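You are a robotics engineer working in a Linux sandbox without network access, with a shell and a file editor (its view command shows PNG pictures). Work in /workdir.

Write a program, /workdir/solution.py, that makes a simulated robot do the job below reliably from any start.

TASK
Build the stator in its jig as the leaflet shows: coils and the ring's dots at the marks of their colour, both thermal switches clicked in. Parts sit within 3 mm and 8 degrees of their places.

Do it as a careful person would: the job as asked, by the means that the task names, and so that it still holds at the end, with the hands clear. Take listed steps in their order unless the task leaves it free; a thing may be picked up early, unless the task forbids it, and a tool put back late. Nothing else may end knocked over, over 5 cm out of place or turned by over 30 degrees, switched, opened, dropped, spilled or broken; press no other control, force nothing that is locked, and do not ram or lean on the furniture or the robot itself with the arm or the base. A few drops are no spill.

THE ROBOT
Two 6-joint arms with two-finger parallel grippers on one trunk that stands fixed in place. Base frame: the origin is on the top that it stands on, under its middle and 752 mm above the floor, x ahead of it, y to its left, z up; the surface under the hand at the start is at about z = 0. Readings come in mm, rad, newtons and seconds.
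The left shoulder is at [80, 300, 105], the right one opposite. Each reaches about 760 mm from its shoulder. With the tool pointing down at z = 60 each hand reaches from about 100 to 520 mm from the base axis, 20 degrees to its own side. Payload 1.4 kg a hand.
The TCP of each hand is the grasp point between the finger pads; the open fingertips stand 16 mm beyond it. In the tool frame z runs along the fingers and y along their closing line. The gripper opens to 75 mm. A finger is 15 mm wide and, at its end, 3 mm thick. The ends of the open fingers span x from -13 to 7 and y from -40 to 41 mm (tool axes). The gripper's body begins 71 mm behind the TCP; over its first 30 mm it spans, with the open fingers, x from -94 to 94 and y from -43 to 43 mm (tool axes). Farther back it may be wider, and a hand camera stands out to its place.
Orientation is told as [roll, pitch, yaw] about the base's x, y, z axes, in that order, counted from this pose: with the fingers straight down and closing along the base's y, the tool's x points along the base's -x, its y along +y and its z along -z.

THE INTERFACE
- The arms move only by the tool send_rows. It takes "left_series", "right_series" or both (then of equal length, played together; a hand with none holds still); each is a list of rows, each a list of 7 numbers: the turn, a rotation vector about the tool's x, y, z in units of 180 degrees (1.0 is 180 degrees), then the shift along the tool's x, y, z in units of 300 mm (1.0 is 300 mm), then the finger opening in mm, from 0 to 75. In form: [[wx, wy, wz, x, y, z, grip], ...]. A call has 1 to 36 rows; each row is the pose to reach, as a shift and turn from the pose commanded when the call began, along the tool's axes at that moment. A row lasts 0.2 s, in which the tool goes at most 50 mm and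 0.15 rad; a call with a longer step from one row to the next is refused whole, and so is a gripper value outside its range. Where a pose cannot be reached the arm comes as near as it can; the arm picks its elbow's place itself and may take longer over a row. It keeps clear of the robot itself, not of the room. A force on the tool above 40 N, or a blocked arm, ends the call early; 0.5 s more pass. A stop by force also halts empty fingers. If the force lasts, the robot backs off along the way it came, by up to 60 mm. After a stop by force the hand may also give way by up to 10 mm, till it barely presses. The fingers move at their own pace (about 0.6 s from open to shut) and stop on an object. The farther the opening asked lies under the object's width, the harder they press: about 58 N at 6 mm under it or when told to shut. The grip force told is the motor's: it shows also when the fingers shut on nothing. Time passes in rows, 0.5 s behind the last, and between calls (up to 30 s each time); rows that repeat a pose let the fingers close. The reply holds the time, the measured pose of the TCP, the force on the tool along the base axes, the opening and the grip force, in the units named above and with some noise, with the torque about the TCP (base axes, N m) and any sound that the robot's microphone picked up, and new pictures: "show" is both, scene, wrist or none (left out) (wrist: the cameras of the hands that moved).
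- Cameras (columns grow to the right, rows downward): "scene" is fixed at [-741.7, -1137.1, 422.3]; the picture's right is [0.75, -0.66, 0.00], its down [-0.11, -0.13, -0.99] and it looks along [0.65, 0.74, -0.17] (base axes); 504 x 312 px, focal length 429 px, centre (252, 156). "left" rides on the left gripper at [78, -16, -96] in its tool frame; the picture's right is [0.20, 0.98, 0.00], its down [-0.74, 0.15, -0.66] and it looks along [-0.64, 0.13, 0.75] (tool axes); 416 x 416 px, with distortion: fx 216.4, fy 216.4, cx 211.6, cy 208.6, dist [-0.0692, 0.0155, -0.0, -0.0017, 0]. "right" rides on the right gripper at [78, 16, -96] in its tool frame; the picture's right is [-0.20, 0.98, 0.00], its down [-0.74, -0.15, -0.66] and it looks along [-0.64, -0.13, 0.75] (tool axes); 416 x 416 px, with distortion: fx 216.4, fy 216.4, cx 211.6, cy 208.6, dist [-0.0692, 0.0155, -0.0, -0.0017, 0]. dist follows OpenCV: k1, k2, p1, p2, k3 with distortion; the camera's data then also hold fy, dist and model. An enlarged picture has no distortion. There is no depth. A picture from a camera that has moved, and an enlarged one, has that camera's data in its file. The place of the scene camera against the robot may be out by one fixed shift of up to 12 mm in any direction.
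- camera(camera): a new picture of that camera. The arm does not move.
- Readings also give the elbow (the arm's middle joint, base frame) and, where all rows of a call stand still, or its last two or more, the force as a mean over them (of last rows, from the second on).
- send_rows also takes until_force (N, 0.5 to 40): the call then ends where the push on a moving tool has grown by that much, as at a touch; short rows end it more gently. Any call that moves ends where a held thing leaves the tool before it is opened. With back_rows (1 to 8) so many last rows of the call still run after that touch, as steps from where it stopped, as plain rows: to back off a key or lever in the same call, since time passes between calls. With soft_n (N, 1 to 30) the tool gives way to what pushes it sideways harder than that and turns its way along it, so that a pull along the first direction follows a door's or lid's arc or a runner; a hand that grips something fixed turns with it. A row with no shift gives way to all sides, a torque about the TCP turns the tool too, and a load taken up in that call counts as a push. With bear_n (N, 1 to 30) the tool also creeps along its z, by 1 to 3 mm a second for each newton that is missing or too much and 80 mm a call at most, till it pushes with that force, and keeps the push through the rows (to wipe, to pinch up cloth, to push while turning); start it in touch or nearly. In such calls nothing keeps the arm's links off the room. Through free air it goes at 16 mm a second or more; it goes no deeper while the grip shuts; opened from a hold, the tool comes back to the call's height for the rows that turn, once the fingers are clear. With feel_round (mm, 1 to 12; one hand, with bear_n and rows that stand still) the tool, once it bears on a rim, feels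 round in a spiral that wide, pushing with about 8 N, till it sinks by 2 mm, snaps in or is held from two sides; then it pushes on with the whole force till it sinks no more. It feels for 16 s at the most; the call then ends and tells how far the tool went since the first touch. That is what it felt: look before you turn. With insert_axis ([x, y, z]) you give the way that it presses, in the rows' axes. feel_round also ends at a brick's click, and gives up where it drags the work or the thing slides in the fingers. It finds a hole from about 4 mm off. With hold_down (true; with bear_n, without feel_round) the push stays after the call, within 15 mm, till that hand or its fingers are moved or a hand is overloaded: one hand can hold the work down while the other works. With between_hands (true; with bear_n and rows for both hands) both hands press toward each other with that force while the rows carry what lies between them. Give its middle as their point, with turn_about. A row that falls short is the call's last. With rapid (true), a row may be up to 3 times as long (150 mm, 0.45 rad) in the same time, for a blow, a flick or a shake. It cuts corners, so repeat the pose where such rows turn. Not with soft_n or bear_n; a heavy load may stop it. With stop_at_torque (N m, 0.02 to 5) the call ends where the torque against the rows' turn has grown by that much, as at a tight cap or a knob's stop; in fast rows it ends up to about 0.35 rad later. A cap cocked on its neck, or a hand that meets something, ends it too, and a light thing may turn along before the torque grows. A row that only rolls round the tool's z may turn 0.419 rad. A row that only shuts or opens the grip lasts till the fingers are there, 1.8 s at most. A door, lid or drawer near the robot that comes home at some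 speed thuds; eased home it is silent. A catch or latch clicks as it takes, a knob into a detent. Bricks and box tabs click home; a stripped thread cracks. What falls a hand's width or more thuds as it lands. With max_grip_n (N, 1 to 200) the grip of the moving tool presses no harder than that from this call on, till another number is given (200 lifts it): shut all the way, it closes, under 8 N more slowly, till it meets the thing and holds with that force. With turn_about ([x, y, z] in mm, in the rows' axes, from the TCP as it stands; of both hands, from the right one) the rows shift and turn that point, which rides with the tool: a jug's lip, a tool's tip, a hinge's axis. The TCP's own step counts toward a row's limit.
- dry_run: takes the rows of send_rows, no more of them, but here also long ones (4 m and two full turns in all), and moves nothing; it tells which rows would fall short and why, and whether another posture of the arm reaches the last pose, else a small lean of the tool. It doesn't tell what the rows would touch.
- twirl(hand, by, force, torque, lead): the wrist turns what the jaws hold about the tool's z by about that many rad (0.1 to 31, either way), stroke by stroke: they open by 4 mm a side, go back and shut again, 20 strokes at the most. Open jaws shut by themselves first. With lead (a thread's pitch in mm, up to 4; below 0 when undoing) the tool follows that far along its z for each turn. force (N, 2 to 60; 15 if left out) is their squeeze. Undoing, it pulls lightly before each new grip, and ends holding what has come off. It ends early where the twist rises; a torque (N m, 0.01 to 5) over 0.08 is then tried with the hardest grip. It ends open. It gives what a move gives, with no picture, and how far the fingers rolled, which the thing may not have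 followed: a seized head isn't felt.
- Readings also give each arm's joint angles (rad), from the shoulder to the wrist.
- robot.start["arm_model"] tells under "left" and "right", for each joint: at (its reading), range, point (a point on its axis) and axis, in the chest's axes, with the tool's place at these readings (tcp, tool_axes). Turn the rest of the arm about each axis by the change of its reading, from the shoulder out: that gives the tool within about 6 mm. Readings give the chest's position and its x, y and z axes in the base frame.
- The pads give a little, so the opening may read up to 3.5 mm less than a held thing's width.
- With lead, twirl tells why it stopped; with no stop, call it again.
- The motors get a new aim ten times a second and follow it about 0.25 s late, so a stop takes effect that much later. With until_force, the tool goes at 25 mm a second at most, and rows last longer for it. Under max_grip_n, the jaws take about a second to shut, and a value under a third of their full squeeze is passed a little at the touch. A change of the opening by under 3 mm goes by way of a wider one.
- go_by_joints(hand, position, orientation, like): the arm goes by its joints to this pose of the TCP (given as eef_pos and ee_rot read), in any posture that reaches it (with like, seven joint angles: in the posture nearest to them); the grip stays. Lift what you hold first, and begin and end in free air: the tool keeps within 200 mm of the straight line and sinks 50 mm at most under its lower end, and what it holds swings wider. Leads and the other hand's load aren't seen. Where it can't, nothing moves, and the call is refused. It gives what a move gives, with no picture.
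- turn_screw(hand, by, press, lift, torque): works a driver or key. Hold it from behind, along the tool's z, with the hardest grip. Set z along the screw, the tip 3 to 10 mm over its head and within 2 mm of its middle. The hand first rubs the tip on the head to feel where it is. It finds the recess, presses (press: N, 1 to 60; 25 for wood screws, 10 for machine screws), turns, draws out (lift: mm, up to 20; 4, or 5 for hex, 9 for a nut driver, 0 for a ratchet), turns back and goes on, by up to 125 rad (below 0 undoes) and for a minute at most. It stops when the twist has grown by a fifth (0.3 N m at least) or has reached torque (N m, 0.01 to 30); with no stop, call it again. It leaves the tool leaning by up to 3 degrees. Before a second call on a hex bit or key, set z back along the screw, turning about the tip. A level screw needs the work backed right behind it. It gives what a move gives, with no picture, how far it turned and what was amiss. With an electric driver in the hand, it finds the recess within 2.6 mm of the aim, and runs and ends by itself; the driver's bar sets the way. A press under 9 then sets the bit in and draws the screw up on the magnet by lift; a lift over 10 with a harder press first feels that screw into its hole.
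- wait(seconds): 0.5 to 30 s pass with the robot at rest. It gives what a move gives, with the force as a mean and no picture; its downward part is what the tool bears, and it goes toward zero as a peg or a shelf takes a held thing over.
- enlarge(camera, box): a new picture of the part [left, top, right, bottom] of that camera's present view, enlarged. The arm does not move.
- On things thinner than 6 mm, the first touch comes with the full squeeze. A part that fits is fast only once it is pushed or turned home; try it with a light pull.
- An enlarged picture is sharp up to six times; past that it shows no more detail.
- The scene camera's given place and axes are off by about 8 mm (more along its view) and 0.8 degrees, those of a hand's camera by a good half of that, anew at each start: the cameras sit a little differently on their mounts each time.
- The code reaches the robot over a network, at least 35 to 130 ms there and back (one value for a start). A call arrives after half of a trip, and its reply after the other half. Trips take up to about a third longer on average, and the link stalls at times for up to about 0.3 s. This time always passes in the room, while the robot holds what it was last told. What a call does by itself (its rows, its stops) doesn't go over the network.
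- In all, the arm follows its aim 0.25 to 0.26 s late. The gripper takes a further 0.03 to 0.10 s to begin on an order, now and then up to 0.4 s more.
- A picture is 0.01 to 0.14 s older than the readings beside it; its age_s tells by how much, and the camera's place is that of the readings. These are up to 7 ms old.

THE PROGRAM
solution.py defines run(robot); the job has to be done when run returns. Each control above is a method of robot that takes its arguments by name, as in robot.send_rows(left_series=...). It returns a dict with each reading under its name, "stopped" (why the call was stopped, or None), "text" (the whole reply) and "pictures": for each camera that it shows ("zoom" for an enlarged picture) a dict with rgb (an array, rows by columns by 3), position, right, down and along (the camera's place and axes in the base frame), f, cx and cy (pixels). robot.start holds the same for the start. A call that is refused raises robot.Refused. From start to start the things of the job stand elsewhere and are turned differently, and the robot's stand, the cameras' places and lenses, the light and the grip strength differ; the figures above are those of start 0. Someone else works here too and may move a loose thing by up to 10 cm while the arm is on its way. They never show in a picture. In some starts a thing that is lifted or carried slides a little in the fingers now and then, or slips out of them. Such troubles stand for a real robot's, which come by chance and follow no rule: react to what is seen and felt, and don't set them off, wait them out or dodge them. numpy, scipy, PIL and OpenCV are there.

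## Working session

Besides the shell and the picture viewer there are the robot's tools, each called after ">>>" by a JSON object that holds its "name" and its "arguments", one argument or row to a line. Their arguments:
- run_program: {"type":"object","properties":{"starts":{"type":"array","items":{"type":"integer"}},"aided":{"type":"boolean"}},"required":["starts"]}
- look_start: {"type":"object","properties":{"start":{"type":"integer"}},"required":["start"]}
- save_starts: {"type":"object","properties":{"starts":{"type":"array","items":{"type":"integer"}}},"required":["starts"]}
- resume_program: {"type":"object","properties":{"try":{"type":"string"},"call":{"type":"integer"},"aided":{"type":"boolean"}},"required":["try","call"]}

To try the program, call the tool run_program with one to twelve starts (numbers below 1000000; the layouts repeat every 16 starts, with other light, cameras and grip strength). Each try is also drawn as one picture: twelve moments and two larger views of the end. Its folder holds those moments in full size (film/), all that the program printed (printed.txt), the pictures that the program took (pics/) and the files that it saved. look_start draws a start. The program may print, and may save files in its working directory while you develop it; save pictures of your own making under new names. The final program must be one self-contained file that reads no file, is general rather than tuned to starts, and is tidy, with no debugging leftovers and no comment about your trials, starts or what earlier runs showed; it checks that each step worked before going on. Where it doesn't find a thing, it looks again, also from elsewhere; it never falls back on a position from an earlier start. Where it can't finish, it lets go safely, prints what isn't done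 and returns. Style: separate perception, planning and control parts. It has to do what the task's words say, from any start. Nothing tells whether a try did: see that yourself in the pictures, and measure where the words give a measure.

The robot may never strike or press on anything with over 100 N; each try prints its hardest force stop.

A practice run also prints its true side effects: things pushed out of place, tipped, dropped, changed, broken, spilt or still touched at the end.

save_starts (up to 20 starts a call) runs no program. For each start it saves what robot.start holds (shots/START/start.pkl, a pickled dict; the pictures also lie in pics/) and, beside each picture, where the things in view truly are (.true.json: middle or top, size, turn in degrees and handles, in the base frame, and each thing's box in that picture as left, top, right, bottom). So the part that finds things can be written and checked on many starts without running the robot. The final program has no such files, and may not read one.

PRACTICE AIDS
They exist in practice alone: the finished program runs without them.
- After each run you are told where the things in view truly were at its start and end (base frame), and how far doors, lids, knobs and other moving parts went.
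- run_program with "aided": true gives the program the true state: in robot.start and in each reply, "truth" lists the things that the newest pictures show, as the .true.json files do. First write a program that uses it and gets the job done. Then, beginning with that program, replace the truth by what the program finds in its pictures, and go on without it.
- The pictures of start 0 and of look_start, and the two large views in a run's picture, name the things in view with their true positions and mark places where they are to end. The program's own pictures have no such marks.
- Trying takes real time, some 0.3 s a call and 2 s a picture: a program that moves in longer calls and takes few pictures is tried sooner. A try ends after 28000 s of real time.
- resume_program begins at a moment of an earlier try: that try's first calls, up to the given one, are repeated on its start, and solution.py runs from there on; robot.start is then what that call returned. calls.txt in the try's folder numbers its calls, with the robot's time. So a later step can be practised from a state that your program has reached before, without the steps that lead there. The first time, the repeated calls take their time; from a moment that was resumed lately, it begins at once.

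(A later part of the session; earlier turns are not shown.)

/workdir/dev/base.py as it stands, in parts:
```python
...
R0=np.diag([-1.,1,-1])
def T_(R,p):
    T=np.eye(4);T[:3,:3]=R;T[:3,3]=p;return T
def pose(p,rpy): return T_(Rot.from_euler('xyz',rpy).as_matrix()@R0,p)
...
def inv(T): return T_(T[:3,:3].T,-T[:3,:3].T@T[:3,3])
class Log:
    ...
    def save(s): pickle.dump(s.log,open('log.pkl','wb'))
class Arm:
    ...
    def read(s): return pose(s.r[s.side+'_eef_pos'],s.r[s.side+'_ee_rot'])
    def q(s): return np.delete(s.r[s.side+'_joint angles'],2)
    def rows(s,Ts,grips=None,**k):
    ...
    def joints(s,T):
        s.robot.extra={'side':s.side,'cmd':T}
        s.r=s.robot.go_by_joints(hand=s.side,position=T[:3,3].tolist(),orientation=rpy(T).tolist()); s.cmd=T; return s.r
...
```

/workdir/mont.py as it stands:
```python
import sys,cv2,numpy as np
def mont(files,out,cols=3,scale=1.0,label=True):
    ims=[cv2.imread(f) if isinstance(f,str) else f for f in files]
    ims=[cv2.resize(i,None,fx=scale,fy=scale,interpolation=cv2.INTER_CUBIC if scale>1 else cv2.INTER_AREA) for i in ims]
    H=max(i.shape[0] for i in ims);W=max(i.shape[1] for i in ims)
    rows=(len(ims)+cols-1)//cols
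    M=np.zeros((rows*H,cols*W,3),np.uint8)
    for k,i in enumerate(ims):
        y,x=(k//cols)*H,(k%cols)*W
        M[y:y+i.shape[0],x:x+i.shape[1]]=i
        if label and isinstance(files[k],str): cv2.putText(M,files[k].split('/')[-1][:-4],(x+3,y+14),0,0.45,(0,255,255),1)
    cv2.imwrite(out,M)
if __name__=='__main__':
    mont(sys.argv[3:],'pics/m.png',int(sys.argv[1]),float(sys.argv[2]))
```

```bash
cd /workdir; d=$(ls -d runs/* | tail -1); ls $d; cat $d/printed.txt | cut -c1-220
```

```text
calls.txt
film
film.png
log.pkl
pics
printed.txt
solution.py
/workdir/runs/004_start0 True 2
{'stopped': None, 'text': 'every row is in reach', 'every row is in reach': '', 'truth': [{'name': 'stator yoke', 'centre': [411.0, 198.0, 14.0], 'size': [102.0, 110.0, 28.0], 'yaw': -94.0, 'tilt': 0, 'foot_top_z': [0.0,
left hand would fall short: row 1 (row 1: joint 4 at its end (1 is at the shoulder); short by 552.0 mm and 0.0 rad; no clear posture reaches the last pose from here)
t: 1.6
left_eef_pos: [334.2, 198.6, 168.1]
left_ee_rot: [-0.007, -0.007, -0.485]
left_contact_force: [3.3, -0.1, 0.8]
left_wrist_torque: [-0.02, 0.01, 0.02]
left_width: 75.2
left_finger_force: 0.1
left_joint angles: [0.368, 0.257, 0.0, 1.361, 1.517, 1.564, -0.117]
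left_elbow: [143.5, 269.6, 361.0]
right_eef_pos: [396.7, -295.1, 124.1]
right_ee_rot: [0.007, 0.016, 0.0]
right_contact_force: [0.7, -0.6, 0.7]
right_wrist_torque: [-0.01, 0.03, 0.01]
right_width: 74.9
right_finger_force: 0.0
right_joint angles: [0.009, 0.443, 0.0, 1.288, 1.428, 1.564, 0.009]
right_elbow: [192.0, -299.5, 342.8]
chest position: [0.0, 0.0, 105.1]
chest axes: [[1.0, 0.0, 0.0], [0.0, 1.0, 0.0], [0.0, 0.0, 1.0]]
 cmd [330. 200. 170.] err [ 4.2 -1.4 -1.9] rot [-0.543 -0.164  0.858] F [3.3, -0.1, 0.8] [ 0.368  0.257  1.361  1.517  1.564 -0.117] t 1.6 0.51
t: 3.1
left_eef_pos: [311.1, 72.1, 153.4]
left_ee_rot: [-0.005, -0.007, -0.726]
left_contact_force: [-2.7, 1.0, -1.8]
left_wrist_torque: [-0.04, 0.04, -0.02]
left_width: 75.2
left_finger_force: 0.0
left_joint angles: [0.733, 0.449, 0.0, 1.159, 1.527, 1.566, 0.009]
left_elbow: [159.9, 209.5, 344.5]
left hand out of reach, approached as far as the arm can: row 4 (row 4: joint 4 at its end (1 is at the shoulder); short by 12.0 mm and 0.017 rad)
right_eef_pos: [396.7, -295.0, 124.1]
right_ee_rot: [0.007, 0.016, 0.0]
right_contact_force: [-1.5, 0.3, -0.9]
right_wrist_torque: [-0.03, -0.05, 0.04]
right_width: 74.9
right_finger_force: 0.0
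right_joint angles: [0.01, 0.443, 0.0, 1.288, 1.428, 1.564, 0.009]
right_elbow: [192.0, -299.5, 342.8]
left joints allow a turn about the tool's z of: [2.094, -2.094]
chest position: [0.0, 0.0, 105.1]
chest axes: [[1.0, 0.0, 0.0], [0.0, 1.0, 0.0], [0.0, 0.0, 1.0]]
 cmd [310.  20. 150.] err [ 1.1 52.1  3.4] rot [-0.484 -0.092  4.239] F [-2.7, 1.0, -1.8] [0.733 0.449 1.159 1.527 1.566 0.009] t 3.1 1.37
wait cmd [310.  20. 150.] err [ 1.  51.8  3.4] rot [-0.484 -0.092  4.239] F [-2.2, 2.3, -2.1] [0.735 0.449 1.159 1.527 1.566 0.009] t 4.7 0.57
wait cmd [310.  20. 150.] err [ 1.  51.7  3.5] rot [-0.484 -0.092  4.239] F [-1.9, 2.4, -1.5] [0.735 0.449 1.159 1.527 1.566 0.009] t 6.3 0.55
wait cmd [310.  20. 150.] err [ 1.1 51.6  3.5] rot [-0.484 -0.092  4.239] F [-2.5, 2.2, -2.4] [0.735 0.449 1.157 1.527 1.566 0.009] t 8.1 0.91
step cmd [311.  20. 150.] err [ 0.8 50.6  2.9] rot [-0.484 -0.092  4.239] F [-2.5, 2.5, -1.4] [0.735 0.454 1.152 1.527 1.566 0.009] t 9.0 0.33
step cmd [312.  20. 150.] err [ 1.1 50.3  3.3] rot [-0.643 -0.258  4.238] F [-2.1, 2.0, -0.8] [0.733 0.457 1.147 1.527 1.566 0.009] t 9.8 0.36
step cmd [313.  20. 150.] err [ 1.9 49.1  3.1] rot [-0.682 -0.3    4.353] F [-2.7, 2.6, -2.1] [0.731 0.464 1.136 1.529 1.566 0.009] t 10.7 0.33
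step cmd [314.  20. 150.] err [ 1.2 48.6  2.8] rot [-0.682 -0.3    4.353] F [-1.9, 3.5, -2.2] [0.733 0.466 1.133 1.529 1.566 0.009] t 11.6 0.33
step cmd [315.  20. 150.] err [ 1.8 48.5  2.9] rot [-0.8   -0.425  4.467] F [-1.1, 0.6, -0.2] [0.73  0.469 1.127 1.529 1.566 0.007] t 12.4 0.5
step cmd [316.  20. 150.] err [ 0.7 48.3  3. ] rot [-0.8   -0.425  4.467] F [-1.7, 1.6, -1.5] [0.731 0.469 1.126 1.529 1.566 0.009] t 13.3 0.32
step cmd [317.  20. 150.] err [-0.3 48.3  3. ] rot [-0.8   -0.425  4.467] F [-2.1, 1.6, -1.4] [0.731 0.471 1.126 1.531 1.566 0.009] t 14.1 0.37
step cmd [318.  20. 150.] err [-1.  48.4  3.1] rot [-0.8   -0.425  4.467] F [-2.3, 1.3, -2.5] [0.73  0.471 1.126 1.531 1.566 0.007] t 15.0 0.33
step cmd [317.  20. 150.] err [ 0.1 48.4  3.1] rot [-0.8   -0.425  4.467] F [0.3, -0.2, 0.3] [0.73  0.469 1.126 1.529 1.566 0.007] t 15.8 0.33
step cmd [316.  20. 150.] err [ 0.9 48.3  3. ] rot [-0.8   -0.425  4.467] F [-0.7, -0.1, 0.4] [0.73  0.469 1.126 1.529 1.566 0.009] t 16.7 0.33
step cmd [315.  20. 150.] err [ 1.5 48.   3. ] rot [-0.8   -0.425  4.467] F [0.7, -1.2, -0.1] [0.731 0.469 1.127 1.529 1.566 0.009] t 17.6 0.54
step cmd [314.  20. 150.] err [ 1.6 48.6  2. ] rot [-0.603 -0.217  4.353] F [1.2, -1.2, 1.6] [0.733 0.469 1.133 1.527 1.566 0.009] t 18.4 0.33
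step cmd [313.  20. 150.] err [ 2.6 48.6  2. ] rot [-0.603 -0.217  4.353] F [1.2, -1.2, 0.2] [0.733 0.469 1.134 1.529 1.566 0.009] t 19.3 0.33
step cmd [312.  20. 150.] err [ 2.3 49.5  0.6] rot [-0.366  0.032  4.354] F [1.8, -2.0, 1.7] [0.733 0.468 1.143 1.527 1.566 0.009] t 20.1 0.36
step cmd [311.  20. 150.] err [ 3.  49.2  0.5] rot [-0.326  0.074  4.239] F [1.8, -0.4, 0.7] [0.735 0.468 1.143 1.527 1.566 0.009] t 21.0 0.33
step cmd [310.  20. 150.] err [ 3.1 49.2  0. ] rot [-0.286  0.115  4.354] F [2.8, -1.6, 1.4] [0.735 0.466 1.147 1.527 1.566 0.012] t 21.9 0.33
step cmd [309.  20. 150.] err [ 4.  49.2  0. ] rot [-0.286  0.115  4.354] F [2.3, -0.8, 1.1] [0.735 0.466 1.147 1.527 1.566 0.012] t 22.8 0.6
step cmd [308.  20. 150.] err [ 3.7 49.8 -0.5] rot [-0.17   0.32   4.355] F [1.9, -1.3, 1.5] [0.737 0.464 1.154 1.527 1.566 0.012] t 23.6 0.38
step cmd [307.  20. 150.] err [ 3.5 49.5 -1.1] rot [-0.091  0.403  4.355] F [2.2, -2.4, 1.0] [0.738 0.463 1.159 1.524 1.566 0.014] t 24.5 0.4
step cmd [306.  20. 150.] err [ 3.9 49.7 -0.9] rot [-0.091  0.403  4.355] F [1.8, -1.0, 1.8] [0.74  0.459 1.161 1.524 1.566 0.016] t 25.4 0.33
step cmd [305.  20. 150.] err [ 3.9 49.2 -1.1] rot [-0.091  0.403  4.355] F [0.4, 0.6, -0.6] [0.742 0.457 1.168 1.522 1.566 0.019] t 26.2 0.33
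step cmd [304.  20. 150.] err [ 4.3 49.  -0.9] rot [-0.17   0.32   4.355] F [2.1, -1.4, 1.2] [0.745 0.454 1.168 1.52  1.566 0.021] t 27.1 0.36
step cmd [304.  21. 150.] err [ 3.4 48.6 -0.1] rot [-0.17   0.32   4.355] F [2.6, -1.3, 1.7] [0.745 0.449 1.175 1.52  1.566 0.021] t 27.9 0.51
step cmd [304.  22. 150.] err [ 3.3 47.6 -0.2] rot [-0.17   0.32   4.355] F [1.6, -0.7, 0.6] [0.745 0.449 1.175 1.52  1.566 0.021] t 28.8 0.32
step cmd [304.  23. 150.] err [ 2.6 47.6 -0.8] rot [-0.091  0.403  4.355] F [3.7, -2.1, 2.1] [0.744 0.443 1.185 1.517 1.566 0.021] t 29.6 0.32
step cmd [304.  24. 150.] err [ 2.1 47.3 -1. ] rot [-0.091  0.403  4.355] F [1.7, -1.0, 0.4] [0.744 0.44  1.19  1.513 1.566 0.021] t 30.5 0.33
step cmd [304.  25. 150.] err [ 2.1 47.1 -0.7] rot [-0.128  0.281  4.412] F [1.9, -2.1, 0.9] [0.742 0.438 1.192 1.513 1.566 0.021] t 31.3 0.34
step cmd [304.  26. 150.] err [ 2.2 46.4 -0.4] rot [-0.129  0.281  4.527] F [1.8, -1.7, 0.2] [0.742 0.436 1.192 1.513 1.566 0.019] t 32.2 0.35
step cmd [304.  27. 150.] err [ 1.7 46.7  0.1] rot [-0.129  0.281  4.527] F [2.2, -2.0, 1.9] [0.74  0.431 1.199 1.513 1.566 0.019] t 33.0 0.54
step cmd [304.  28. 150.] err [ 1.4 45.6 -0.1] rot [-0.089  0.322  4.527] F [1.9, -2.4, 1.2] [0.74  0.431 1.199 1.513 1.566 0.019] t 33.9 0.35
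step cmd [304.  27. 150.] err [ 1.4 46.6 -0.1] rot [-0.089  0.322  4.527] F [2.1, -1.6, 0.7] [0.74  0.431 1.199 1.513 1.566 0.019] t 34.8 0.35
step cmd [304.  26. 150.] err [ 1.1 47.2 -0.1] rot [-0.049  0.364  4.412] F [1.1, -0.6, 1.0] [0.742 0.431 1.199 1.513 1.566 0.019] t 35.6 0.34
step cmd [304.  25. 150.] err [ 1.  48.  -0.1] rot [-0.049  0.364  4.412] F [-0.3, 0.0, -0.2] [0.742 0.431 1.199 1.515 1.566 0.021] t 36.5 0.32
step cmd [304.  24. 150.] err [ 0.8 48.5  0. ] rot [-0.049  0.364  4.355] F [0.1, -0.3, 0.0] [0.744 0.431 1.199 1.515 1.566 0.021] t 37.3 0.34
step cmd [304.  23. 150.] err [ 0.7 49.4  0. ] rot [-0.128  0.281  4.355] F [-0.3, 0.2, -0.3] [0.745 0.431 1.199 1.515 1.566 0.021] t 38.2 0.58
step cmd [304.  22. 150.] err [ 0.9 50.2  0.3] rot [-0.128  0.281  4.355] F [-1.7, 1.0, -1.0] [0.745 0.433 1.197 1.515 1.566 0.021] t 39.0 0.33
step cmd [304.  21. 150.] err [ 0.8 50.2  1.1] rot [-0.287  0.115  4.469] F [-0.8, 2.1, -2.1] [0.747 0.433 1.192 1.515 1.566 0.023] t 39.9 0.33
step cmd [304.  20. 150.] err [ 0.4 50.8  1.2] rot [-0.326  0.073  4.469] F [-1.3, 1.4, -1.4] [0.747 0.433 1.192 1.515 1.566 0.024] t 40.8 0.37
step cmd [304.  19. 150.] err [ 1.  50.6  2.3] rot [-0.484 -0.093  4.468] F [-0.6, 1.8, -1.1] [0.749 0.433 1.187 1.515 1.566 0.024] t 41.6 0.32
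step cmd [304.  18. 150.] err [ 2.6 49.7  3.1] rot [-0.761 -0.383  4.467] F [-0.1, 2.5, -1.2] [0.75  0.44  1.173 1.517 1.566 0.026] t 42.5 0.32
step cmd [304.  17. 150.] err [ 2.4 50.4  3.1] rot [-0.761 -0.383  4.467] F [-1.7, 1.8, -1.0] [0.75  0.438 1.173 1.517 1.566 0.028] t 43.4 0.59
step cmd [304.  16. 150.] err [ 3.  50.3  3.3] rot [-0.84  -0.466  4.467] F [-0.9, 2.6, -1.6] [0.752 0.443 1.166 1.517 1.566 0.028] t 44.2 0.32
step cmd [304.  15. 150.] err [ 3.1 50.5  2.4] rot [-0.761 -0.383  4.467] F [-0.4, 1.1, -1.2] [0.752 0.447 1.162 1.518 1.566 0.03 ] t 45.1 0.32
step cmd [304.  14. 150.] err [ 3.6 50.7  2.4] rot [-0.761 -0.383  4.467] F [-0.7, 1.3, -1.8] [0.754 0.45  1.157 1.518 1.566 0.03 ] t 45.9 0.33
step cmd [304.  14. 151.] err [ 3.9 50.7  2.7] rot [-0.84  -0.466  4.467] F [-2.7, 2.1, -1.7] [0.754 0.45  1.152 1.522 1.566 0.03 ] t 46.8 0.34
step cmd [304.  14. 152.] err [ 4.  50.3  2.4] rot [-0.84  -0.466  4.467] F [-2.2, 2.7, -3.2] [0.754 0.454 1.145 1.527 1.566 0.031] t 47.7 0.33
step cmd [304.  14. 153.] err [ 3.6 50.7  1.7] rot [-0.761 -0.383  4.467] F [-1.0, 2.6, -0.2] [0.754 0.454 1.145 1.529 1.566 0.03 ] t 48.5 0.53
step cmd [304.  14. 154.] err [ 3.1 49.5  1.3] rot [-0.84  -0.466  4.352] F [-1.5, 2.5, -1.8] [0.757 0.454 1.141 1.531 1.566 0.033] t 49.4 0.32
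step cmd [304.  14. 155.] err [ 2.8 49.9  0.5] rot [-0.761 -0.383  4.352] F [-0.6, 1.2, -1.3] [0.757 0.454 1.141 1.532 1.566 0.033] t 50.3 0.33
step cmd [304.  14. 156.] err [ 2.7 50.1 -0.1] rot [-0.757 -0.545  4.353] F [2.5, -2.7, 1.1] [0.757 0.452 1.141 1.532 1.567 0.033] t 51.1 0.36
step cmd [304.  14. 157.] err [ 3.  49.4 -1.9] rot [-0.837 -0.628  4.353] F [-0.4, 0.7, -1.2] [0.757 0.452 1.143 1.529 1.567 0.033] t 52.0 0.32
step cmd [304.  14. 158.] err [ 3.  49.2 -2.8] rot [-0.837 -0.628  4.353] F [0.3, -0.5, -0.4] [0.759 0.452 1.143 1.529 1.567 0.033] t 52.9 0.33
step cmd [304.  14. 157.] err [ 2.9 49.2 -1.9] rot [-0.837 -0.628  4.353] F [0.7, -0.7, 0.9] [0.759 0.452 1.143 1.527 1.567 0.033] t 53.7 0.51
step cmd [304.  14. 156.] err [ 2.6 49.6 -1.6] rot [-0.757 -0.545  4.353] F [1.6, -0.9, 1.4] [0.759 0.452 1.148 1.525 1.567 0.033] t 54.6 0.33
step cmd [304.  14. 155.] err [ 2.9 49.7 -1.5] rot [-0.678 -0.462  4.353] F [1.4, -1.1, 0.3] [0.757 0.452 1.15  1.524 1.567 0.033] t 55.6 0.38
step cmd [304.  14. 154.] err [ 2.4 50.6 -2.6] rot [-0.52  -0.296  4.411] F [4.0, -3.5, 1.7] [0.757 0.45  1.162 1.517 1.567 0.033] t 56.5 0.34
step cmd [304.  14. 153.] err [ 2.2 49.9 -2.9] rot [-0.52  -0.296  4.296] F [1.8, -2.5, 1.9] [0.759 0.45  1.168 1.513 1.567 0.033] t 57.4 0.41
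step cmd [304.  14. 152.] err [ 2.  49.8 -2.7] rot [-0.52  -0.296  4.296] F [1.9, -0.6, 1.3] [0.759 0.45  1.171 1.51  1.567 0.033] t 58.2 0.37
step cmd [304.  14. 151.] err [ 2.2 49.7 -2.1] rot [-0.52  -0.296  4.296] F [1.4, -1.4, 0.6] [0.759 0.45  1.173 1.508 1.567 0.035] t 59.1 0.54
step cmd [304.  14. 150.] err [ 2.4 49.8 -3.2] rot [-0.481 -0.254  4.296] F [2.1, -1.8, 1.5] [0.757 0.45  1.182 1.501 1.567 0.033] t 59.9 0.37
step cmd [304.  14. 149.] err [ 2.4 49.9 -2.2] rot [-0.481 -0.254  4.296] F [2.1, -1.0, 1.5] [0.757 0.45  1.182 1.501 1.567 0.033] t 60.8 0.34
step cmd [304.  14. 148.] err [ 2.4 49.4 -2.7] rot [-0.481 -0.254  4.296] F [1.1, -1.8, 0.3] [0.759 0.45  1.189 1.494 1.567 0.035] t 61.6 0.35
step cmd [304.  14. 147.] err [ 2.4 49.3 -2.9] rot [-0.481 -0.254  4.296] F [2.1, -2.1, 1.4] [0.759 0.45  1.194 1.489 1.567 0.035] t 62.5 0.35
step cmd [304.  14. 146.] err [ 2.4 50.3 -2.3] rot [-0.481 -0.254  4.296] F [0.4, -1.3, 0.6] [0.757 0.447 1.201 1.485 1.567 0.033] t 63.3 0.35
step cmd [304.  14. 145.] err [ 2.1 49.3 -2.6] rot [-0.56  -0.337  4.239] F [2.2, -0.9, 0.8] [0.759 0.447 1.206 1.48  1.567 0.035] t 64.3 0.62
step cmd [304.  14. 144.] err [ 2.  49.4 -2. ] rot [-0.56  -0.337  4.239] F [0.9, -1.3, 0.4] [0.759 0.445 1.208 1.478 1.567 0.035] t 65.2 0.33
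 cmd [310.  20. 120.] err [ 0.9 47.9 -1.1] rot [-0.441 -0.214  4.526] F [1.7, -1.9, 0.7] [0.742 0.438 1.312 1.382 1.567 0.021] t 66.3 0.99
 cmd [290.   0. 100.] err [ 2.1 47.4 -3.4] rot [-0.29   0.105  3.725] F [2.1, -1.7, 0.9] [0.733 0.387 1.473 1.278 1.566 0.798] t 68.8 1.64
 cmd [290.   0. 100.] err [ 4.2 47.7 -4. ] rot [-0.283 -0.177  5.386] F [1.4, -2.2, 1.1] [ 0.895  0.412  1.442  1.283  1.571 -0.611] t 72.6 2.39
 cmd [290.   0. 160.] err [ 3.4 51.  -6.4] rot [-0.283 -0.122  5.214] F [-1.1, 1.9, -1.1] [ 0.944  0.293  1.374  1.468  1.571 -1.365] t 75.0 1.99
 cmd [250.  50. 160.] err [-1.4 44.1 -2.2] rot [-0.357 -0.372  4.011] F [1.5, -0.9, 1.1] [0.815 0.195 1.48  1.459 1.571 0.087] t 78.9 2.26
 cmd [330. -30. 130.] err [ 2.5 53.1  0.6] rot [-0.474 -0.548  4.067] F [-2.3, 2.2, -1.3] [0.686 0.501 1.173 1.454 1.571 1.255] t 82.2 1.98
```

```bash
cd /workdir; cat > dev/k.py <<'E'
import sys; sys.path.insert(0,'/workdir/dev')
from base import *
from scipy.optimize import least_squares
def fkm(m,q):
    T=T_(np.array(m['tool_axes']).T,np.array(m['tcp']))
    for i in reversed([0,1,3,4,5,6]):
        a=np.array(m['axis'][i]);a/=np.linalg.norm(a);p=np.array(m['point'][i])
        R=Rot.from_rotvec(a*(q[i]-m['at'][i])).as_matrix()
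        T=T_(R,p-R@p)@T
    T[2,3]+=105
    return T
log=pickle.load(open('runs/004_start0/log.pkl','rb'))
m=log[0][2]['arm_model']['left']
E=[]
for n,k,r,t,x in log:
    if 'left_eef_pos' in r:
        T=fkm(m,r['left_joint angles']);Tr=pose(r['left_eef_pos'],r['left_ee_rot'])
        E.append([*(T[:3,3]-Tr[:3,3]),*Rot.from_matrix(T[:3,:3]@Tr[:3,:3].T).as_rotvec()*1000])
E=np.array(E);print(E.mean(0),E.std(0),abs(E).max(0))
# zero-config geometry
for s in [0,4,7]:
  for side in ['left','right']:
    m=pickle.load(open(f'shots/{s}/start.pkl','rb'))['arm_model'][side]
    q0=[0,0,0,np.pi/2,np.pi/2,np.pi/2,0]
    M=np.eye(4);out=[]
    for i in [0,1,3,4,5,6]:
        a=np.array(m['axis'][i]);a/=np.linalg.norm(a);p=np.array(m['point'][i])
        out.append(np.r_[M[:3,:3]@p+M[:3,3],M[:3,:3]@a])
        R=Rot.from_rotvec(a*(q0[i]-m['at'][i])).as_matrix()
        M=M@T_(R,p-R@p)
    print(s,side);print(np.array(out)[1:].round(2).tolist());print(fkm(m,q0)[:3].round(3).tolist())
E
python3 dev/k.py; ls runs/004_start0/pics/*.png | tr '\n' ' '; python3 mont.py 4 0.95 $(ls runs/004_start0/pics/*.png | tail -12)
```

```text
[ 0.051  0.034  0.082 -0.189 -0.105  0.013] [0.201 0.23  0.26  1.004 1.094 1.175] [0.597 0.653 0.58  2.499 2.698 2.932]
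0 left
[[80.0, 299.99, -0.0, -0.0, 1.0, 0.0], [80.01, 300.0, 264.09, -0.0, 1.0, -0.0], [325.04, 300.03, 324.0, -0.0, 1.0, -0.0], [364.45, 299.98, 250.09, 1.0, 0.0, -0.0], [324.95, 300.01, 214.76, 0.0, 0.0, 1.0]]
[[-1.0, -0.0, -0.0, 281.003], [-0.0, 1.0, -0.0, 300.045], [0.0, -0.0, -1.0, 188.782]]
0 right
[[80.0, -299.98, 0.0, -0.0, 1.0, 0.0], [79.91, -300.02, 264.05, -0.0, 1.0, -0.0], [325.0, -300.01, 324.01, -0.0, 1.0, 0.0], [364.44, -299.96, 250.06, -1.0, -0.0, -0.0], [324.93, -299.96, 214.7, 0.0, -0.0, -1.0]]
[[-1.0, -0.0, 0.0, 281.027], [-0.0, 1.0, -0.0, -299.948], [-0.0, -0.0, -1.0, 188.735]]
4 left
[[80.0, 300.0, 0.0, 0.0, 1.0, 0.0], [80.04, 299.97, 264.07, 0.0, 1.0, -0.0], [325.02, 299.98, 324.05, 0.0, 1.0, 0.0], [364.49, 299.97, 250.0, 1.0, -0.0, -0.0], [325.02, 299.99, 214.75, 0.0, 0.0, 1.0]]
[[-1.0, 0.0, -0.0, 281.013], [0.0, 1.0, -0.0, 299.969], [0.0, -0.0, -1.0, 188.679]]
4 right
[[80.0, -299.96, 0.0, 0.0, 1.0, 0.0], [79.96, -299.97, 264.0, 0.0, 1.0, -0.0], [324.96, -299.98, 324.01, 0.0, 1.0, -0.0], [364.51, -299.99, 250.0, -1.0, 0.0, 0.0], [325.04, -300.01, 214.69, -0.0, -0.0, -1.0]]
[[-1.0, 0.0, -0.0, 280.957], [0.0, 1.0, -0.0, -300.049], [0.0, -0.0, -1.0, 188.696]]
7 left
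[[80.0, 299.95, 0.0, -0.0, 1.0, 0.0], [79.96, 299.99, 264.08, -0.0, 1.0, -0.0], [324.98, 300.03, 324.05, -0.0, 1.0, -0.0], [364.47, 300.03, 250.01, 1.0, 0.0, 0.0], [325.01, 299.97, 214.74, 0.0, -0.0, 1.0]]
[[-1.0, 0.0, -0.0, 280.979], [0.0, 1.0, 0.0, 299.99], [0.0, 0.0, -1.0, 188.744]]
7 right
[[80.0, -299.96, 0.0, 0.0, 1.0, 0.0], [80.01, -299.97, 264.0, 0.0, 1.0, 0.0], [324.99, -299.98, 324.04, 0.0, 1.0, -0.0], [364.5, -299.99, 250.07, -1.0, 0.0, 0.0], [324.97, -300.0, 214.72, -0.0, -0.0, -1.0]]
[[-1.0, -0.0, -0.0, 280.994], [-0.0, 1.0, -0.0, -299.971], [0.0, -0.0, -1.0, 188.783]]
runs/004_start0/pics/000_left.png runs/004_start0/pics/000_right.png runs/004_start0/pics/000_scene.png runs/004_start0/pics/004_left.png runs/004_start0/pics/086_left.png runs/004_start0/pics/087_zoom.png runs/004_start0/pics/088_left.png runs/004_start0/pics/090_zoom.png runs/004_start0/pics/091_left.png runs/004_start0/pics/092_zoom.png runs/004_start0/pics/093_left.png runs/004_start0/pics/095_zoom.png runs/004_start0/pics/096_left.png runs/004_start0/pics/097_zoom.png runs/004_start0/pics/098_left.png runs/004_start0/pics/100_zoom.png 
```

View /workdir/pics/m.png

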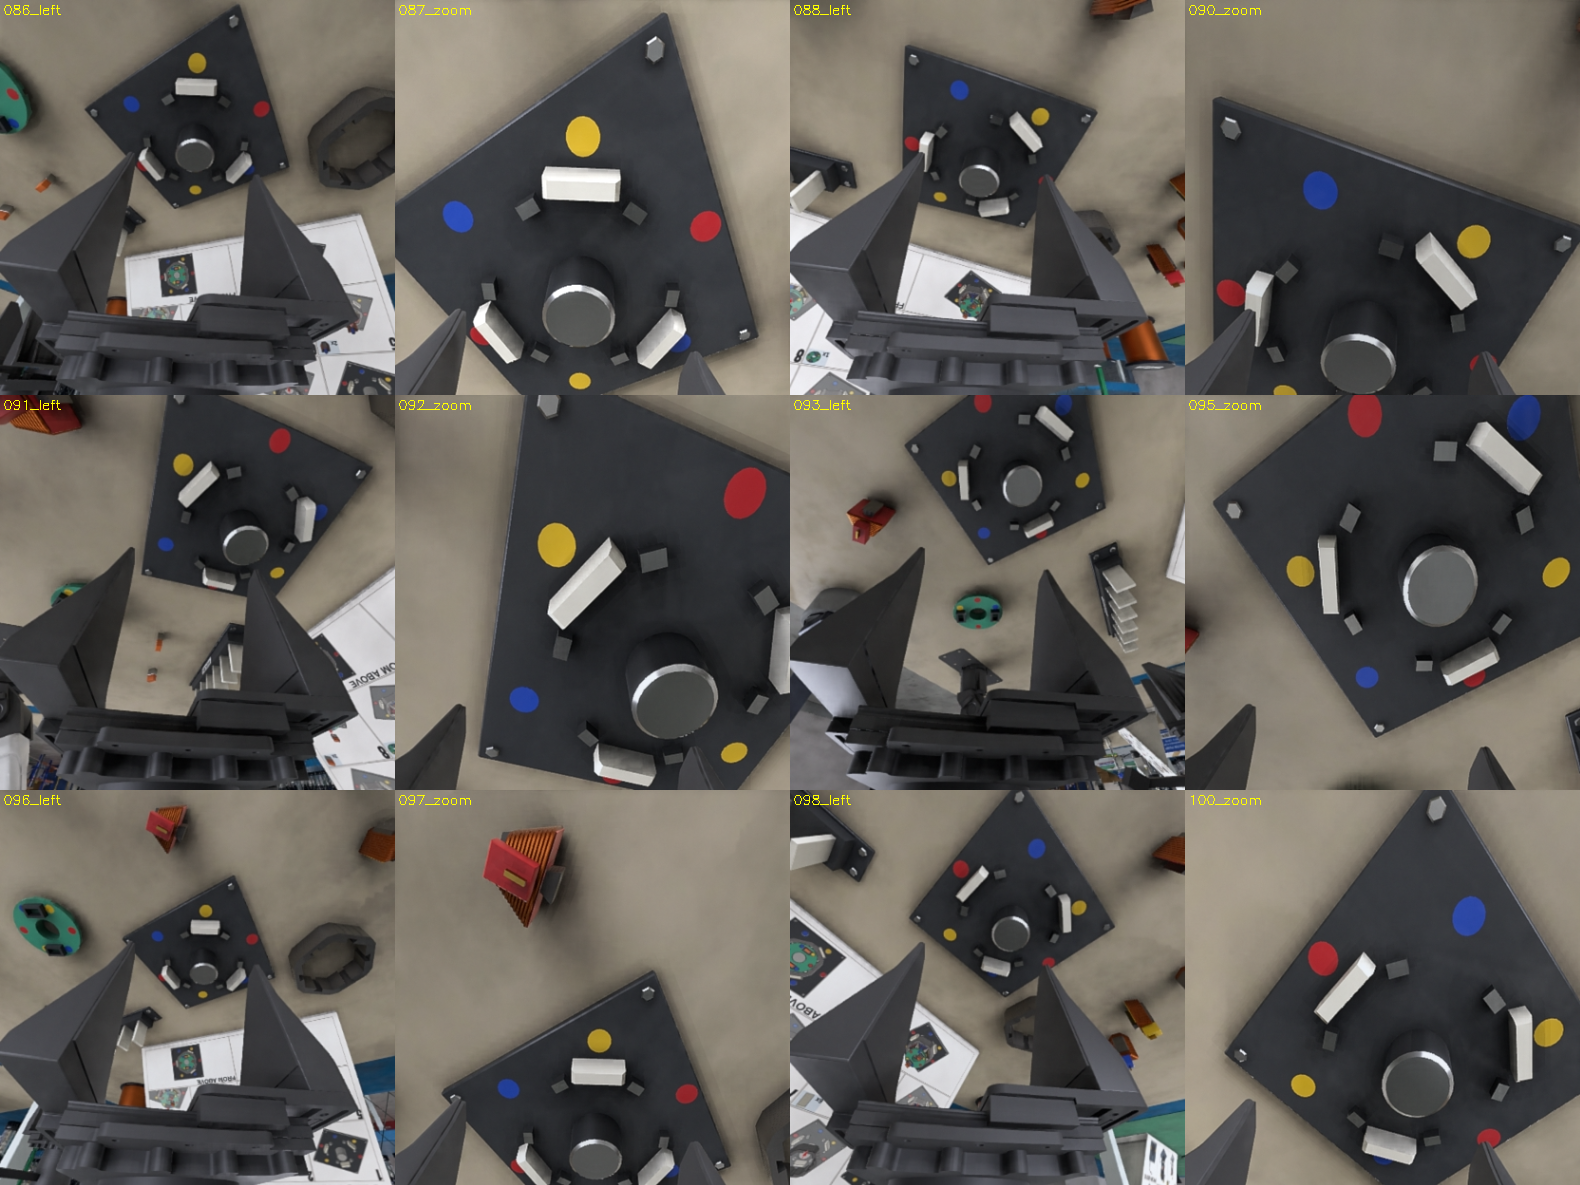

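```bash
cd /workdir
cat > dev/kin.py <<'E'
SIGN={'left':1.,'right':-1.}
LO=np.array([-2.583,-1.535,0.035,-1.535,0.035,-2.059]);HI=np.array([3.019,2.059,3.054,1.535,3.106,2.059])
QREF=np.array([0,0,np.pi/2,np.pi/2,np.pi/2,0])
def axes(side):
    s=SIGN[side]
    P=np.array([[60,300*s,64],[80,300*s,105],[80,300*s,369],[325,300*s,429],[325,300*s,355],[325,300*s,319.7]],float)
    A=np.array([[0,0,-s],[0,1,0],[0,1,0],[0,1,0],[s,0,0],[0,0,s]],float)
    return P,A,T_(R0,[281,300*s,188.75])
def rot(a,t):
    K=np.array([[0,-a[2],a[1]],[a[2],0,-a[0]],[-a[1],a[0],0]])
    return np.eye(3)+np.sin(t)*K+(1-np.cos(t))*K@K
def fk(side,q,full=False):
    P,A,T0=axes(side);M=np.eye(4);Ms=[];Pw=[];Aw=[]
    for p,a,t in zip(P,A,q-QREF):
        Pw.append(M[:3,:3]@p+M[:3,3]);Aw.append(M[:3,:3]@a)
        R=rot(a,t);M=M@T_(R,p-R@p);Ms.append(M)
    return (M@T0,np.array(Pw),np.array(Aw),Ms) if full else M@T0
def ik(side,T):
    s=SIGN[side];R=T[:3,:3]
    W=T[:3,3]+R@[-44,0,-166.25]-[60,300*s,105]
    az=np.arctan2(W[1],W[0]);q1=-s*az
    if q1<LO[0]:q1+=2*np.pi
    Rl=rot([0,0,1],-az)@R;z=Rl[:,2]
    b=np.arcsin(np.clip(z[1],-1,1));pitch=np.arctan2(-z[0],-z[2])
    x=(rot([0,1,0],pitch)@rot([1,0,0],b)).T@Rl[:,0]
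    roll=np.arctan2(-x[1],-x[0])
    r=np.hypot(W[0],W[1])-20+74*np.sin(pitch);h=W[2]+74*np.cos(pitch)
    a,c=264.,np.hypot(245,60);d=np.hypot(r,h)
    if d>a+c-0.5: return None
    e=np.arccos(np.clip((d*d-a*a-c*c)/(2*a*c),-1,1))
    q2=np.arctan2(r,h)-np.arctan2(c*np.sin(e),a+c*np.cos(e))
    q3=e+np.arctan2(60,245)
    return np.array([q1,q2,q3,pitch+np.pi-q2-q3,np.pi/2+s*b,s*roll])
def ok(q,m=0.03): return q is not None and (q>LO+m).all() and (q<HI-m).all()
E
cat > dev/cam.py <<'E'
import cv2
class View:
    def __init__(s,p):
        s.rgb=p['rgb'];s.f=p['f'];s.c=np.array([p['cx'],p['cy']])-0.5
        s.dist=np.array(p.get('dist',np.zeros(5)),float)
        R=np.array([p['right'],p['down'],p['along']]).T;u,_,v=np.linalg.svd(R)
        s.T=T_(u@v,p['position']);s.K=np.array([[s.f,0,s.c[0]],[0,s.f,s.c[1]],[0,0,1]])
    def px(s,P):
        x=P[...,0]/P[...,2];y=P[...,1]/P[...,2];r2=x*x+y*y;k1,k2,p1,p2,k3=s.dist
        g=1+r2*(k1+r2*(k2+r2*k3))
        return np.stack([x*g+2*p1*x*y+p2*(r2+2*x*x),y*g+p1*(r2+2*y*y)+2*p2*x*y],-1)*s.f+s.c
    def ray(s,uv):
        uv=np.asarray(uv,float)
        n=cv2.undistortPointsIter(uv.reshape(-1,1,2),s.K,s.dist,None,None,(3,30,1e-6)).reshape(uv.shape)
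        return np.concatenate([n,np.ones(uv.shape[:-1]+(1,))],-1)
def app(T,P): return np.asarray(P)@T[:3,:3].T+T[:3,3]
def onplane(v,T,uv,z):
    d=v.ray(uv)@T[:3,:3].T
    return T[:3,3]+d*((z-T[2,3])/d[...,2:])
def se3(x): return T_(Rot.from_rotvec(x[3:]).as_matrix(),x[:3])
def log3(T): return np.r_[T[:3,3],Rot.from_matrix(T[:3,:3]).as_rotvec()]
E
cat > dev/lib.py <<'E'
for _f in ['base','kin','cam']: exec(open(f'/workdir/dev/{_f}.py').read())
E
python3 - <<'E'
exec(open('/workdir/dev/lib.py').read())
rng=np.random.default_rng(0)
for side in SIGN:
    e=0
    for i in range(200):
        q=np.array([0.3,0.5,1.4,1.0,1.5,0])+rng.uniform(-.4,.4,6)*[3,1,1,1,1,4]
        e=max(e,abs(ik(side,fk(side,q))-q).max())
    print(e)
log=pickle.load(open('runs/004_start0/log.pkl','rb'))
for n,k,r,t,x in log[-12::2]+log[:1]:
    T=pose(r['left_eef_pos'],r['left_ee_rot'])
    print(ik('left',T)-np.delete(r['left_joint angles'],2), log3(inv(T)@View(r['pictures']['left']).T))
r=log[0][2];T=pose(r['right_eef_pos'],r['right_ee_rot']);print(ik('right',T)-np.delete(r['right_joint angles'],2), log3(inv(T)@View(r['pictures']['right']).T))
# dots
for n,k,r,t,x in log[-12:]:
    v=View(list(r['pictures'].values())[0])
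    hsv=cv2.cvtColor(v.rgb,cv2.COLOR_RGB2HSV)
    out=[]
    for nm,m in [('r',(hsv[...,0]<5)|(hsv[...,0]>170)),('y',(hsv[...,0]>18)&(hsv[...,0]<32)),('b',(hsv[...,0]>100)&(hsv[...,0]<125))]:
        n_,lab,st,ce=cv2.connectedComponentsWithStats((m&(hsv[...,1]>130)&(hsv[...,2]>70)).astype(np.uint8))
        for i in range(1,n_):
            if st[i,4]>60: out.append((nm,onplane(v,v.T,ce[i],8)[:2].round().tolist()))
    print(out)
E
```

```text
2.220446049250313e-15
2.6645352591003757e-15
[ 0.     0.    -0.001  0.002  0.001  0.   ] [ 77.764 -16.058 -96.677  -0.599  -0.489   1.3  ]
[ 0.     0.001  0.001  0.    -0.     0.   ] [ 77.803 -16.577 -96.863  -0.599  -0.487   1.302]
[ 0.001  0.001 -0.003  0.001 -0.001  0.001] [ 78.247 -16.147 -96.741  -0.6    -0.488   1.301]
[-0.     0.002 -0.002  0.002 -0.001 -0.   ] [ 77.958 -15.999 -97.037  -0.6    -0.487   1.303]
[ 0.001 -0.001 -0.    -0.001  0.001 -0.001] [ 77.647 -16.184 -96.803  -0.598  -0.487   1.3  ]
[-0.     0.001 -0.001  0.001 -0.     0.002] [ 78.047 -16.505 -96.822  -0.598  -0.487   1.302]
[-0.     0.001 -0.     0.    -0.    -0.001] [ 77.946 -16.572 -96.761  -0.6    -0.486   1.301]
[ 0.     0.002 -0.002  0.001 -0.     0.   ] [ 78.246  16.474 -96.194  -0.516  -0.632   1.687]
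[('r', [194.0, -77.0]), ('r', [327.0, 127.0]), ('y', [263.0, 91.0]), ('y', [384.0, 17.0]), ('b', [261.0, 18.0]), ('b', [211.0, -105.0]), ('b', [421.0, -534.0]), ('b', [904.0, 282.0])]
[('r', [327.0, 126.0]), ('r', [322.0, -21.0]), ('y', [263.0, 91.0]), ('y', [384.0, 17.0]), ('b', [261.0, 18.0]), ('b', [390.0, 90.0])]
[('r', [323.0, -25.0]), ('r', [469.0, 468.0]), ('y', [265.0, 85.0]), ('y', [385.0, 10.0]), ('b', [263.0, 11.0]), ('b', [765.0, 790.0]), ('b', [979.0, 738.0]), ('b', [1002.0, 1071.0]), ('b', [2128.0, 1733.0]), ('b', [2194.0, 1444.0])]
[('r', [323.0, -25.0]), ('r', [330.0, 115.0]), ('y', [265.0, 85.0]), ('y', [383.0, 9.0]), ('b', [263.0, 11.0])]
[('r', [144.0, 99.0]), ('r', [173.0, 99.0]), ('r', [333.0, 130.0]), ('y', [267.0, 94.0]), ('y', [390.0, 20.0]), ('b', [396.0, 93.0]), ('b', [265.0, 22.0]), ('b', [1262.0, -1086.0])]
[('r', [333.0, 130.0]), ('r', [327.0, -20.0]), ('y', [267.0, 94.0]), ('y', [390.0, 20.0]), ('b', [265.0, 22.0])]
[('r', [335.0, 134.0]), ('r', [159.0, 130.0]), ('r', [173.0, 106.0]), ('r', [140.0, 109.0]), ('y', [271.0, 99.0]), ('y', [395.0, 26.0]), ('b', [398.0, 97.0]), ('b', [270.0, 27.0]), ('b', [416.0, -532.0]), ('b', [540.0, -1588.0])]
[('r', [336.0, 134.0]), ('r', [188.0, 105.0]), ('r', [332.0, -11.0]), ('y', [271.0, 99.0]), ('y', [395.0, 26.0]), ('b', [398.0, 97.0]), ('b', [270.0, 27.0])]
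[('r', [167.0, 96.0]), ('r', [326.0, 128.0]), ('y', [263.0, 92.0]), ('b', [260.0, 21.0]), ('b', [906.0, 295.0]), ('b', [617.0, -1098.0]), ('b', [1789.0, 367.0])]
[('r', [166.0, 96.0]), ('r', [326.0, 128.0]), ('r', [319.0, -17.0]), ('y', [170.0, 95.0]), ('y', [262.0, 92.0]), ('b', [260.0, 21.0]), ('b', [388.0, 93.0])]
[('r', [326.0, -26.0]), ('r', [329.0, 121.0]), ('y', [265.0, 86.0]), ('y', [388.0, 8.0]), ('y', [281.0, 374.0]), ('b', [264.0, 11.0]), ('b', [352.0, 450.0]), ('b', [385.0, 859.0])]
[('r', [326.0, -26.0]), ('r', [329.0, 121.0]), ('y', [265.0, 86.0]), ('y', [388.0, 8.0]), ('b', [264.0, 11.0]), ('b', [395.0, 84.0])]
```

```bash
cd /workdir; cat > dev/arm0.py <<'E'
class JArm(Arm):
    def __init__(s,robot,side):
        super().__init__(robot,side); s.qc=ik(side,s.cmd); s.joints(s.cmd)
    def qread(s): return ik(s.side,s.read())
    def qmove(s,q,hold=1,v=35,w=0.12,grip=None,**k):
        n=1
        while True:
            Ts=[fk(s.side,s.qc+(q-s.qc)*i/n) for i in range(n+1)]
            D=[log3(inv(a)@b) for a,b in zip(Ts,Ts[1:])]
            if max(np.linalg.norm(d[:3]) for d in D)<v and max(np.linalg.norm(d[3:]) for d in D)<w: break
            n+=1
        Ts=Ts[1:]+[Ts[-1]]*hold
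        if grip is not None: s.grip=grip
        while len(Ts)>36: s.rows(Ts[:36]);Ts=Ts[36:]
        s.rows(Ts,**k); s.qc=q.copy()
        if 'reach' in s.r['text']: print('REACH',[l for l in s.r['text'].split('\n') if 'reach' in l])
    def to(s,T,**k): s.qmove(ik(s.side,T),**k)
def run(robot):
    robot=Log(robot)
    try: go(robot)
    finally: robot.save()
E
cat > dev/e2.py <<'E'
def go(robot):
    rng=np.random.default_rng(1)
    J=np.array([327,55,10.])
    for side in ['left','right']:
        A=JArm(robot,side);home=A.qc.copy()
        A.qmove(ik(side,pose([330,SIGN[side]*200,150],[0,0,0])))
        n=0
        while n<40:
            yaw=rng.uniform(-np.pi,np.pi)
            T=pose(np.r_[J[:2]+rng.uniform(-110,110,2),rng.uniform(105,165)],[rng.normal()*0.15,rng.normal()*0.15,yaw])
            q=ik(side,T)
            if not ok(q,0.06) or T[0,3]>400 or T[0,3]<200: continue
            C=T@se3(np.array([78,-16,-96.5,-0.599,-0.487,1.301]) if side=='left' else np.array([78,16,-96.5,-0.516,-0.632,1.687]))
            p=app(inv(C),J);u=p[:2]/p[2]
            if abs(u[0])>0.35 or not -0.65<u[1]<-0.2: continue
            if min(fk(side,A.qc+(q-A.qc)*t)[2,3] for t in np.linspace(0,1,10))<100: continue
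            n+=1
            A.qmove(q,show='wrist',hold=2)
            if n%5==0:
                robot.enlarge(camera=side,box=[104,0,312,208])
                A.qmove(q+rng.choice([-1,1],6)*0.02,hold=0)
                A.qmove(q,show='wrist',hold=2)
        A.qmove(ik(side,pose([330,SIGN[side]*200,150],[0,0,0])))
        A.qmove(home)
E
cat dev/base.py dev/kin.py dev/cam.py dev/arm0.py dev/e2.py > solution.py
```

```text
(no output)
```

>>> {"name": "run_program", "arguments": {
  "starts": [0,16,32]
}}

```text
start 0: the program ran to its end; ended at 385 s after 136 calls; force stops 0; side effects: none; picture: runs/005_start0/film.png
truly, at the start (base frame, mm): stator yoke middle [411.0, 198.0, 14.0], turned -94.0 degrees; red coil middle [177.0, 90.0, 32.0], turned 35.0 degrees; slot wedge middle [400.0, -130.0, 33.0], turned 0.0 degrees; yellow coil middle [402.0, 425.0, 32.0], turned 76.0 degrees; slot wedge middle [400.0, -166.0, 33.0], turned 0.0 degrees; blue coil middle [204.0, 248.0, 32.0], turned 138.0 degrees; slot wedge middle [400.0, -202.0, 33.0], turned 0.0 degrees; red coil middle [397.0, 333.0, 32.0], turned -31.0 degrees; slot wedge middle [400.0, -238.0, 33.0], turned 0.0 degrees; yellow coil middle [280.0, 263.0, 32.0], turned -1.0 degrees; slot wedge middle [400.0, -274.0, 33.0], turned 0.0 degrees; blue coil middle [330.0, 326.0, 32.0], turned 78.0 degrees; slot wedge middle [400.0, -310.0, 33.0], turned 0.0 degrees; link ring middle [188.0, -112.0, 12.0], turned -120.0 degrees; thermal switch middle [293.0, -284.0, 12.0], turned 45.0 degrees; wire spool middle [700.0, -420.0, 50.0], turned -82.0 degrees
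truly, at the end (base frame, mm): stator yoke middle [411.0, 198.0, 14.0], turned -94.0 degrees; red coil middle [177.0, 90.0, 32.0], turned 35.0 degrees; slot wedge middle [400.0, -130.0, 33.0], turned 0.0 degrees; yellow coil middle [402.0, 425.0, 32.0], turned 76.0 degrees; slot wedge middle [400.0, -166.0, 33.0], turned 0.0 degrees; blue coil middle [204.0, 248.0, 32.0], turned 138.0 degrees; slot wedge middle [400.0, -202.0, 33.0], turned 0.0 degrees; red coil middle [397.0, 333.0, 32.0], turned -31.0 degrees; slot wedge middle [400.0, -238.0, 33.0], turned 0.0 degrees; yellow coil middle [280.0, 263.0, 32.0], turned -1.0 degrees; slot wedge middle [400.0, -274.0, 33.0], turned 0.0 degrees; blue coil middle [330.0, 326.0, 32.0], turned 78.0 degrees; slot wedge middle [400.0, -310.0, 33.0], turned 0.0 degrees; link ring middle [188.0, -112.0, 12.0], turned -120.0 degrees; thermal switch middle [293.0, -284.0, 12.0], turned 45.0 degrees; wire spool middle [700.0, -420.0, 50.0], turned -82.0 degrees

start 16: the program ran to its end; ended at 378 s after 136 calls; force stops 0; side effects: none; picture: runs/005_start16/film.png
truly, at the start (base frame, mm): stator yoke middle [411.0, 198.0, 14.0], turned -94.0 degrees; red coil middle [177.0, 90.0, 32.0], turned 35.0 degrees; slot wedge middle [400.0, -130.0, 33.0], turned 0.0 degrees; yellow coil middle [402.0, 425.0, 32.0], turned 76.0 degrees; slot wedge middle [400.0, -166.0, 33.0], turned 0.0 degrees; blue coil middle [204.0, 248.0, 32.0], turned 138.0 degrees; slot wedge middle [400.0, -202.0, 33.0], turned 0.0 degrees; red coil middle [397.0, 333.0, 32.0], turned -31.0 degrees; slot wedge middle [400.0, -238.0, 33.0], turned 0.0 degrees; yellow coil middle [280.0, 263.0, 32.0], turned -1.0 degrees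; slot wedge middle [400.0, -274.0, 33.0], turned 0.0 degrees; blue coil middle [330.0, 326.0, 32.0], turned 78.0 degrees; slot wedge middle [400.0, -310.0, 33.0], turned 0.0 degrees; link ring middle [188.0, -112.0, 12.0], turned -120.0 degrees; thermal switch middle [293.0, -284.0, 12.0], turned 45.0 degrees; wire spool middle [700.0, -420.0, 50.0], turned -82.0 degrees
truly, at the end (base frame, mm): stator yoke middle [411.0, 198.0, 14.0], turned -94.0 degrees; red coil middle [177.0, 90.0, 32.0], turned 35.0 degrees; slot wedge middle [400.0, -130.0, 33.0], turned 0.0 degrees; yellow coil middle [402.0, 425.0, 32.0], turned 76.0 degrees; slot wedge middle [400.0, -166.0, 33.0], turned 0.0 degrees; blue coil middle [204.0, 248.0, 32.0], turned 138.0 degrees; slot wedge middle [400.0, -202.0, 33.0], turned 0.0 degrees; red coil middle [397.0, 333.0, 32.0], turned -31.0 degrees; slot wedge middle [400.0, -238.0, 33.0], turned 0.0 degrees; yellow coil middle [280.0, 263.0, 32.0], turned -1.0 degrees; slot wedge middle [400.0, -274.0, 33.0], turned 0.0 degrees; blue coil middle [330.0, 326.0, 32.0], turned 78.0 degrees; slot wedge middle [400.0, -310.0, 33.0], turned 0.0 degrees; link ring middle [188.0, -112.0, 12.0], turned -120.0 degrees; thermal switch middle [293.0, -284.0, 12.0], turned 45.0 degrees; wire spool middle [700.0, -420.0, 50.0], turned -82.0 degrees

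start 32: the program ran to its end; ended at 370 s after 136 calls; force stops 0; side effects: none; picture: runs/005_start32/film.png
truly, at the start (base frame, mm): stator yoke middle [411.0, 198.0, 14.0], turned -94.0 degrees; red coil middle [177.0, 90.0, 32.0], turned 35.0 degrees; slot wedge middle [400.0, -130.0, 33.0], turned 0.0 degrees; yellow coil middle [402.0, 425.0, 32.0], turned 76.0 degrees; slot wedge middle [400.0, -166.0, 33.0], turned 0.0 degrees; blue coil middle [204.0, 248.0, 32.0], turned 138.0 degrees; slot wedge middle [400.0, -202.0, 33.0], turned 0.0 degrees; red coil middle [397.0, 333.0, 32.0], turned -31.0 degrees; slot wedge middle [400.0, -238.0, 33.0], turned 0.0 degrees; yellow coil middle [280.0, 263.0, 32.0], turned -1.0 degrees; slot wedge middle [400.0, -274.0, 33.0], turned 0.0 degrees; blue coil middle [330.0, 326.0, 32.0], turned 78.0 degrees; slot wedge middle [400.0, -310.0, 33.0], turned 0.0 degrees; link ring middle [188.0, -112.0, 12.0], turned -120.0 degrees; thermal switch middle [293.0, -284.0, 12.0], turned 45.0 degrees; wire spool middle [700.0, -420.0, 50.0], turned -82.0 degrees
truly, at the end (base frame, mm): stator yoke middle [411.0, 198.0, 14.0], turned -94.0 degrees; red coil middle [177.0, 90.0, 32.0], turned 35.0 degrees; slot wedge middle [400.0, -130.0, 33.0], turned 0.0 degrees; yellow coil middle [402.0, 425.0, 32.0], turned 76.0 degrees; slot wedge middle [400.0, -166.0, 33.0], turned 0.0 degrees; blue coil middle [204.0, 248.0, 32.0], turned 138.0 degrees; slot wedge middle [400.0, -202.0, 33.0], turned 0.0 degrees; red coil middle [397.0, 333.0, 32.0], turned -31.0 degrees; slot wedge middle [400.0, -238.0, 33.0], turned 0.0 degrees; yellow coil middle [280.0, 263.0, 32.0], turned -1.0 degrees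; slot wedge middle [400.0, -274.0, 33.0], turned 0.0 degrees; blue coil middle [330.0, 326.0, 32.0], turned 78.0 degrees; slot wedge middle [400.0, -310.0, 33.0], turned 0.0 degrees; link ring middle [188.0, -112.0, 12.0], turned -120.0 degrees; thermal switch middle [293.0, -284.0, 12.0], turned 45.0 degrees; wire spool middle [700.0, -420.0, 50.0], turned -82.0 degrees
```

```bash
cd /workdir; ls -la --time-style=full-iso runs/*/log.pkl; df -h /workdir | tail -1
```

```text
-rw-r--r-- 1 agent agent  8633627 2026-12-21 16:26:31.181326434 +0000 runs/004_start0/log.pkl
-rw-r--r-- 1 agent agent 60073997 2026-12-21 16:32:55.573349284 +0000 runs/005_start0/log.pkl
-rw-r--r-- 1 agent agent 60074229 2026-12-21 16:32:55.669349289 +0000 runs/005_start16/log.pkl
-rw-r--r-- 1 agent agent 60074230 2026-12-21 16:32:55.389349273 +0000 runs/005_start32/log.pkl
/dev/vda        252G  1.7G   80G   2% /
```

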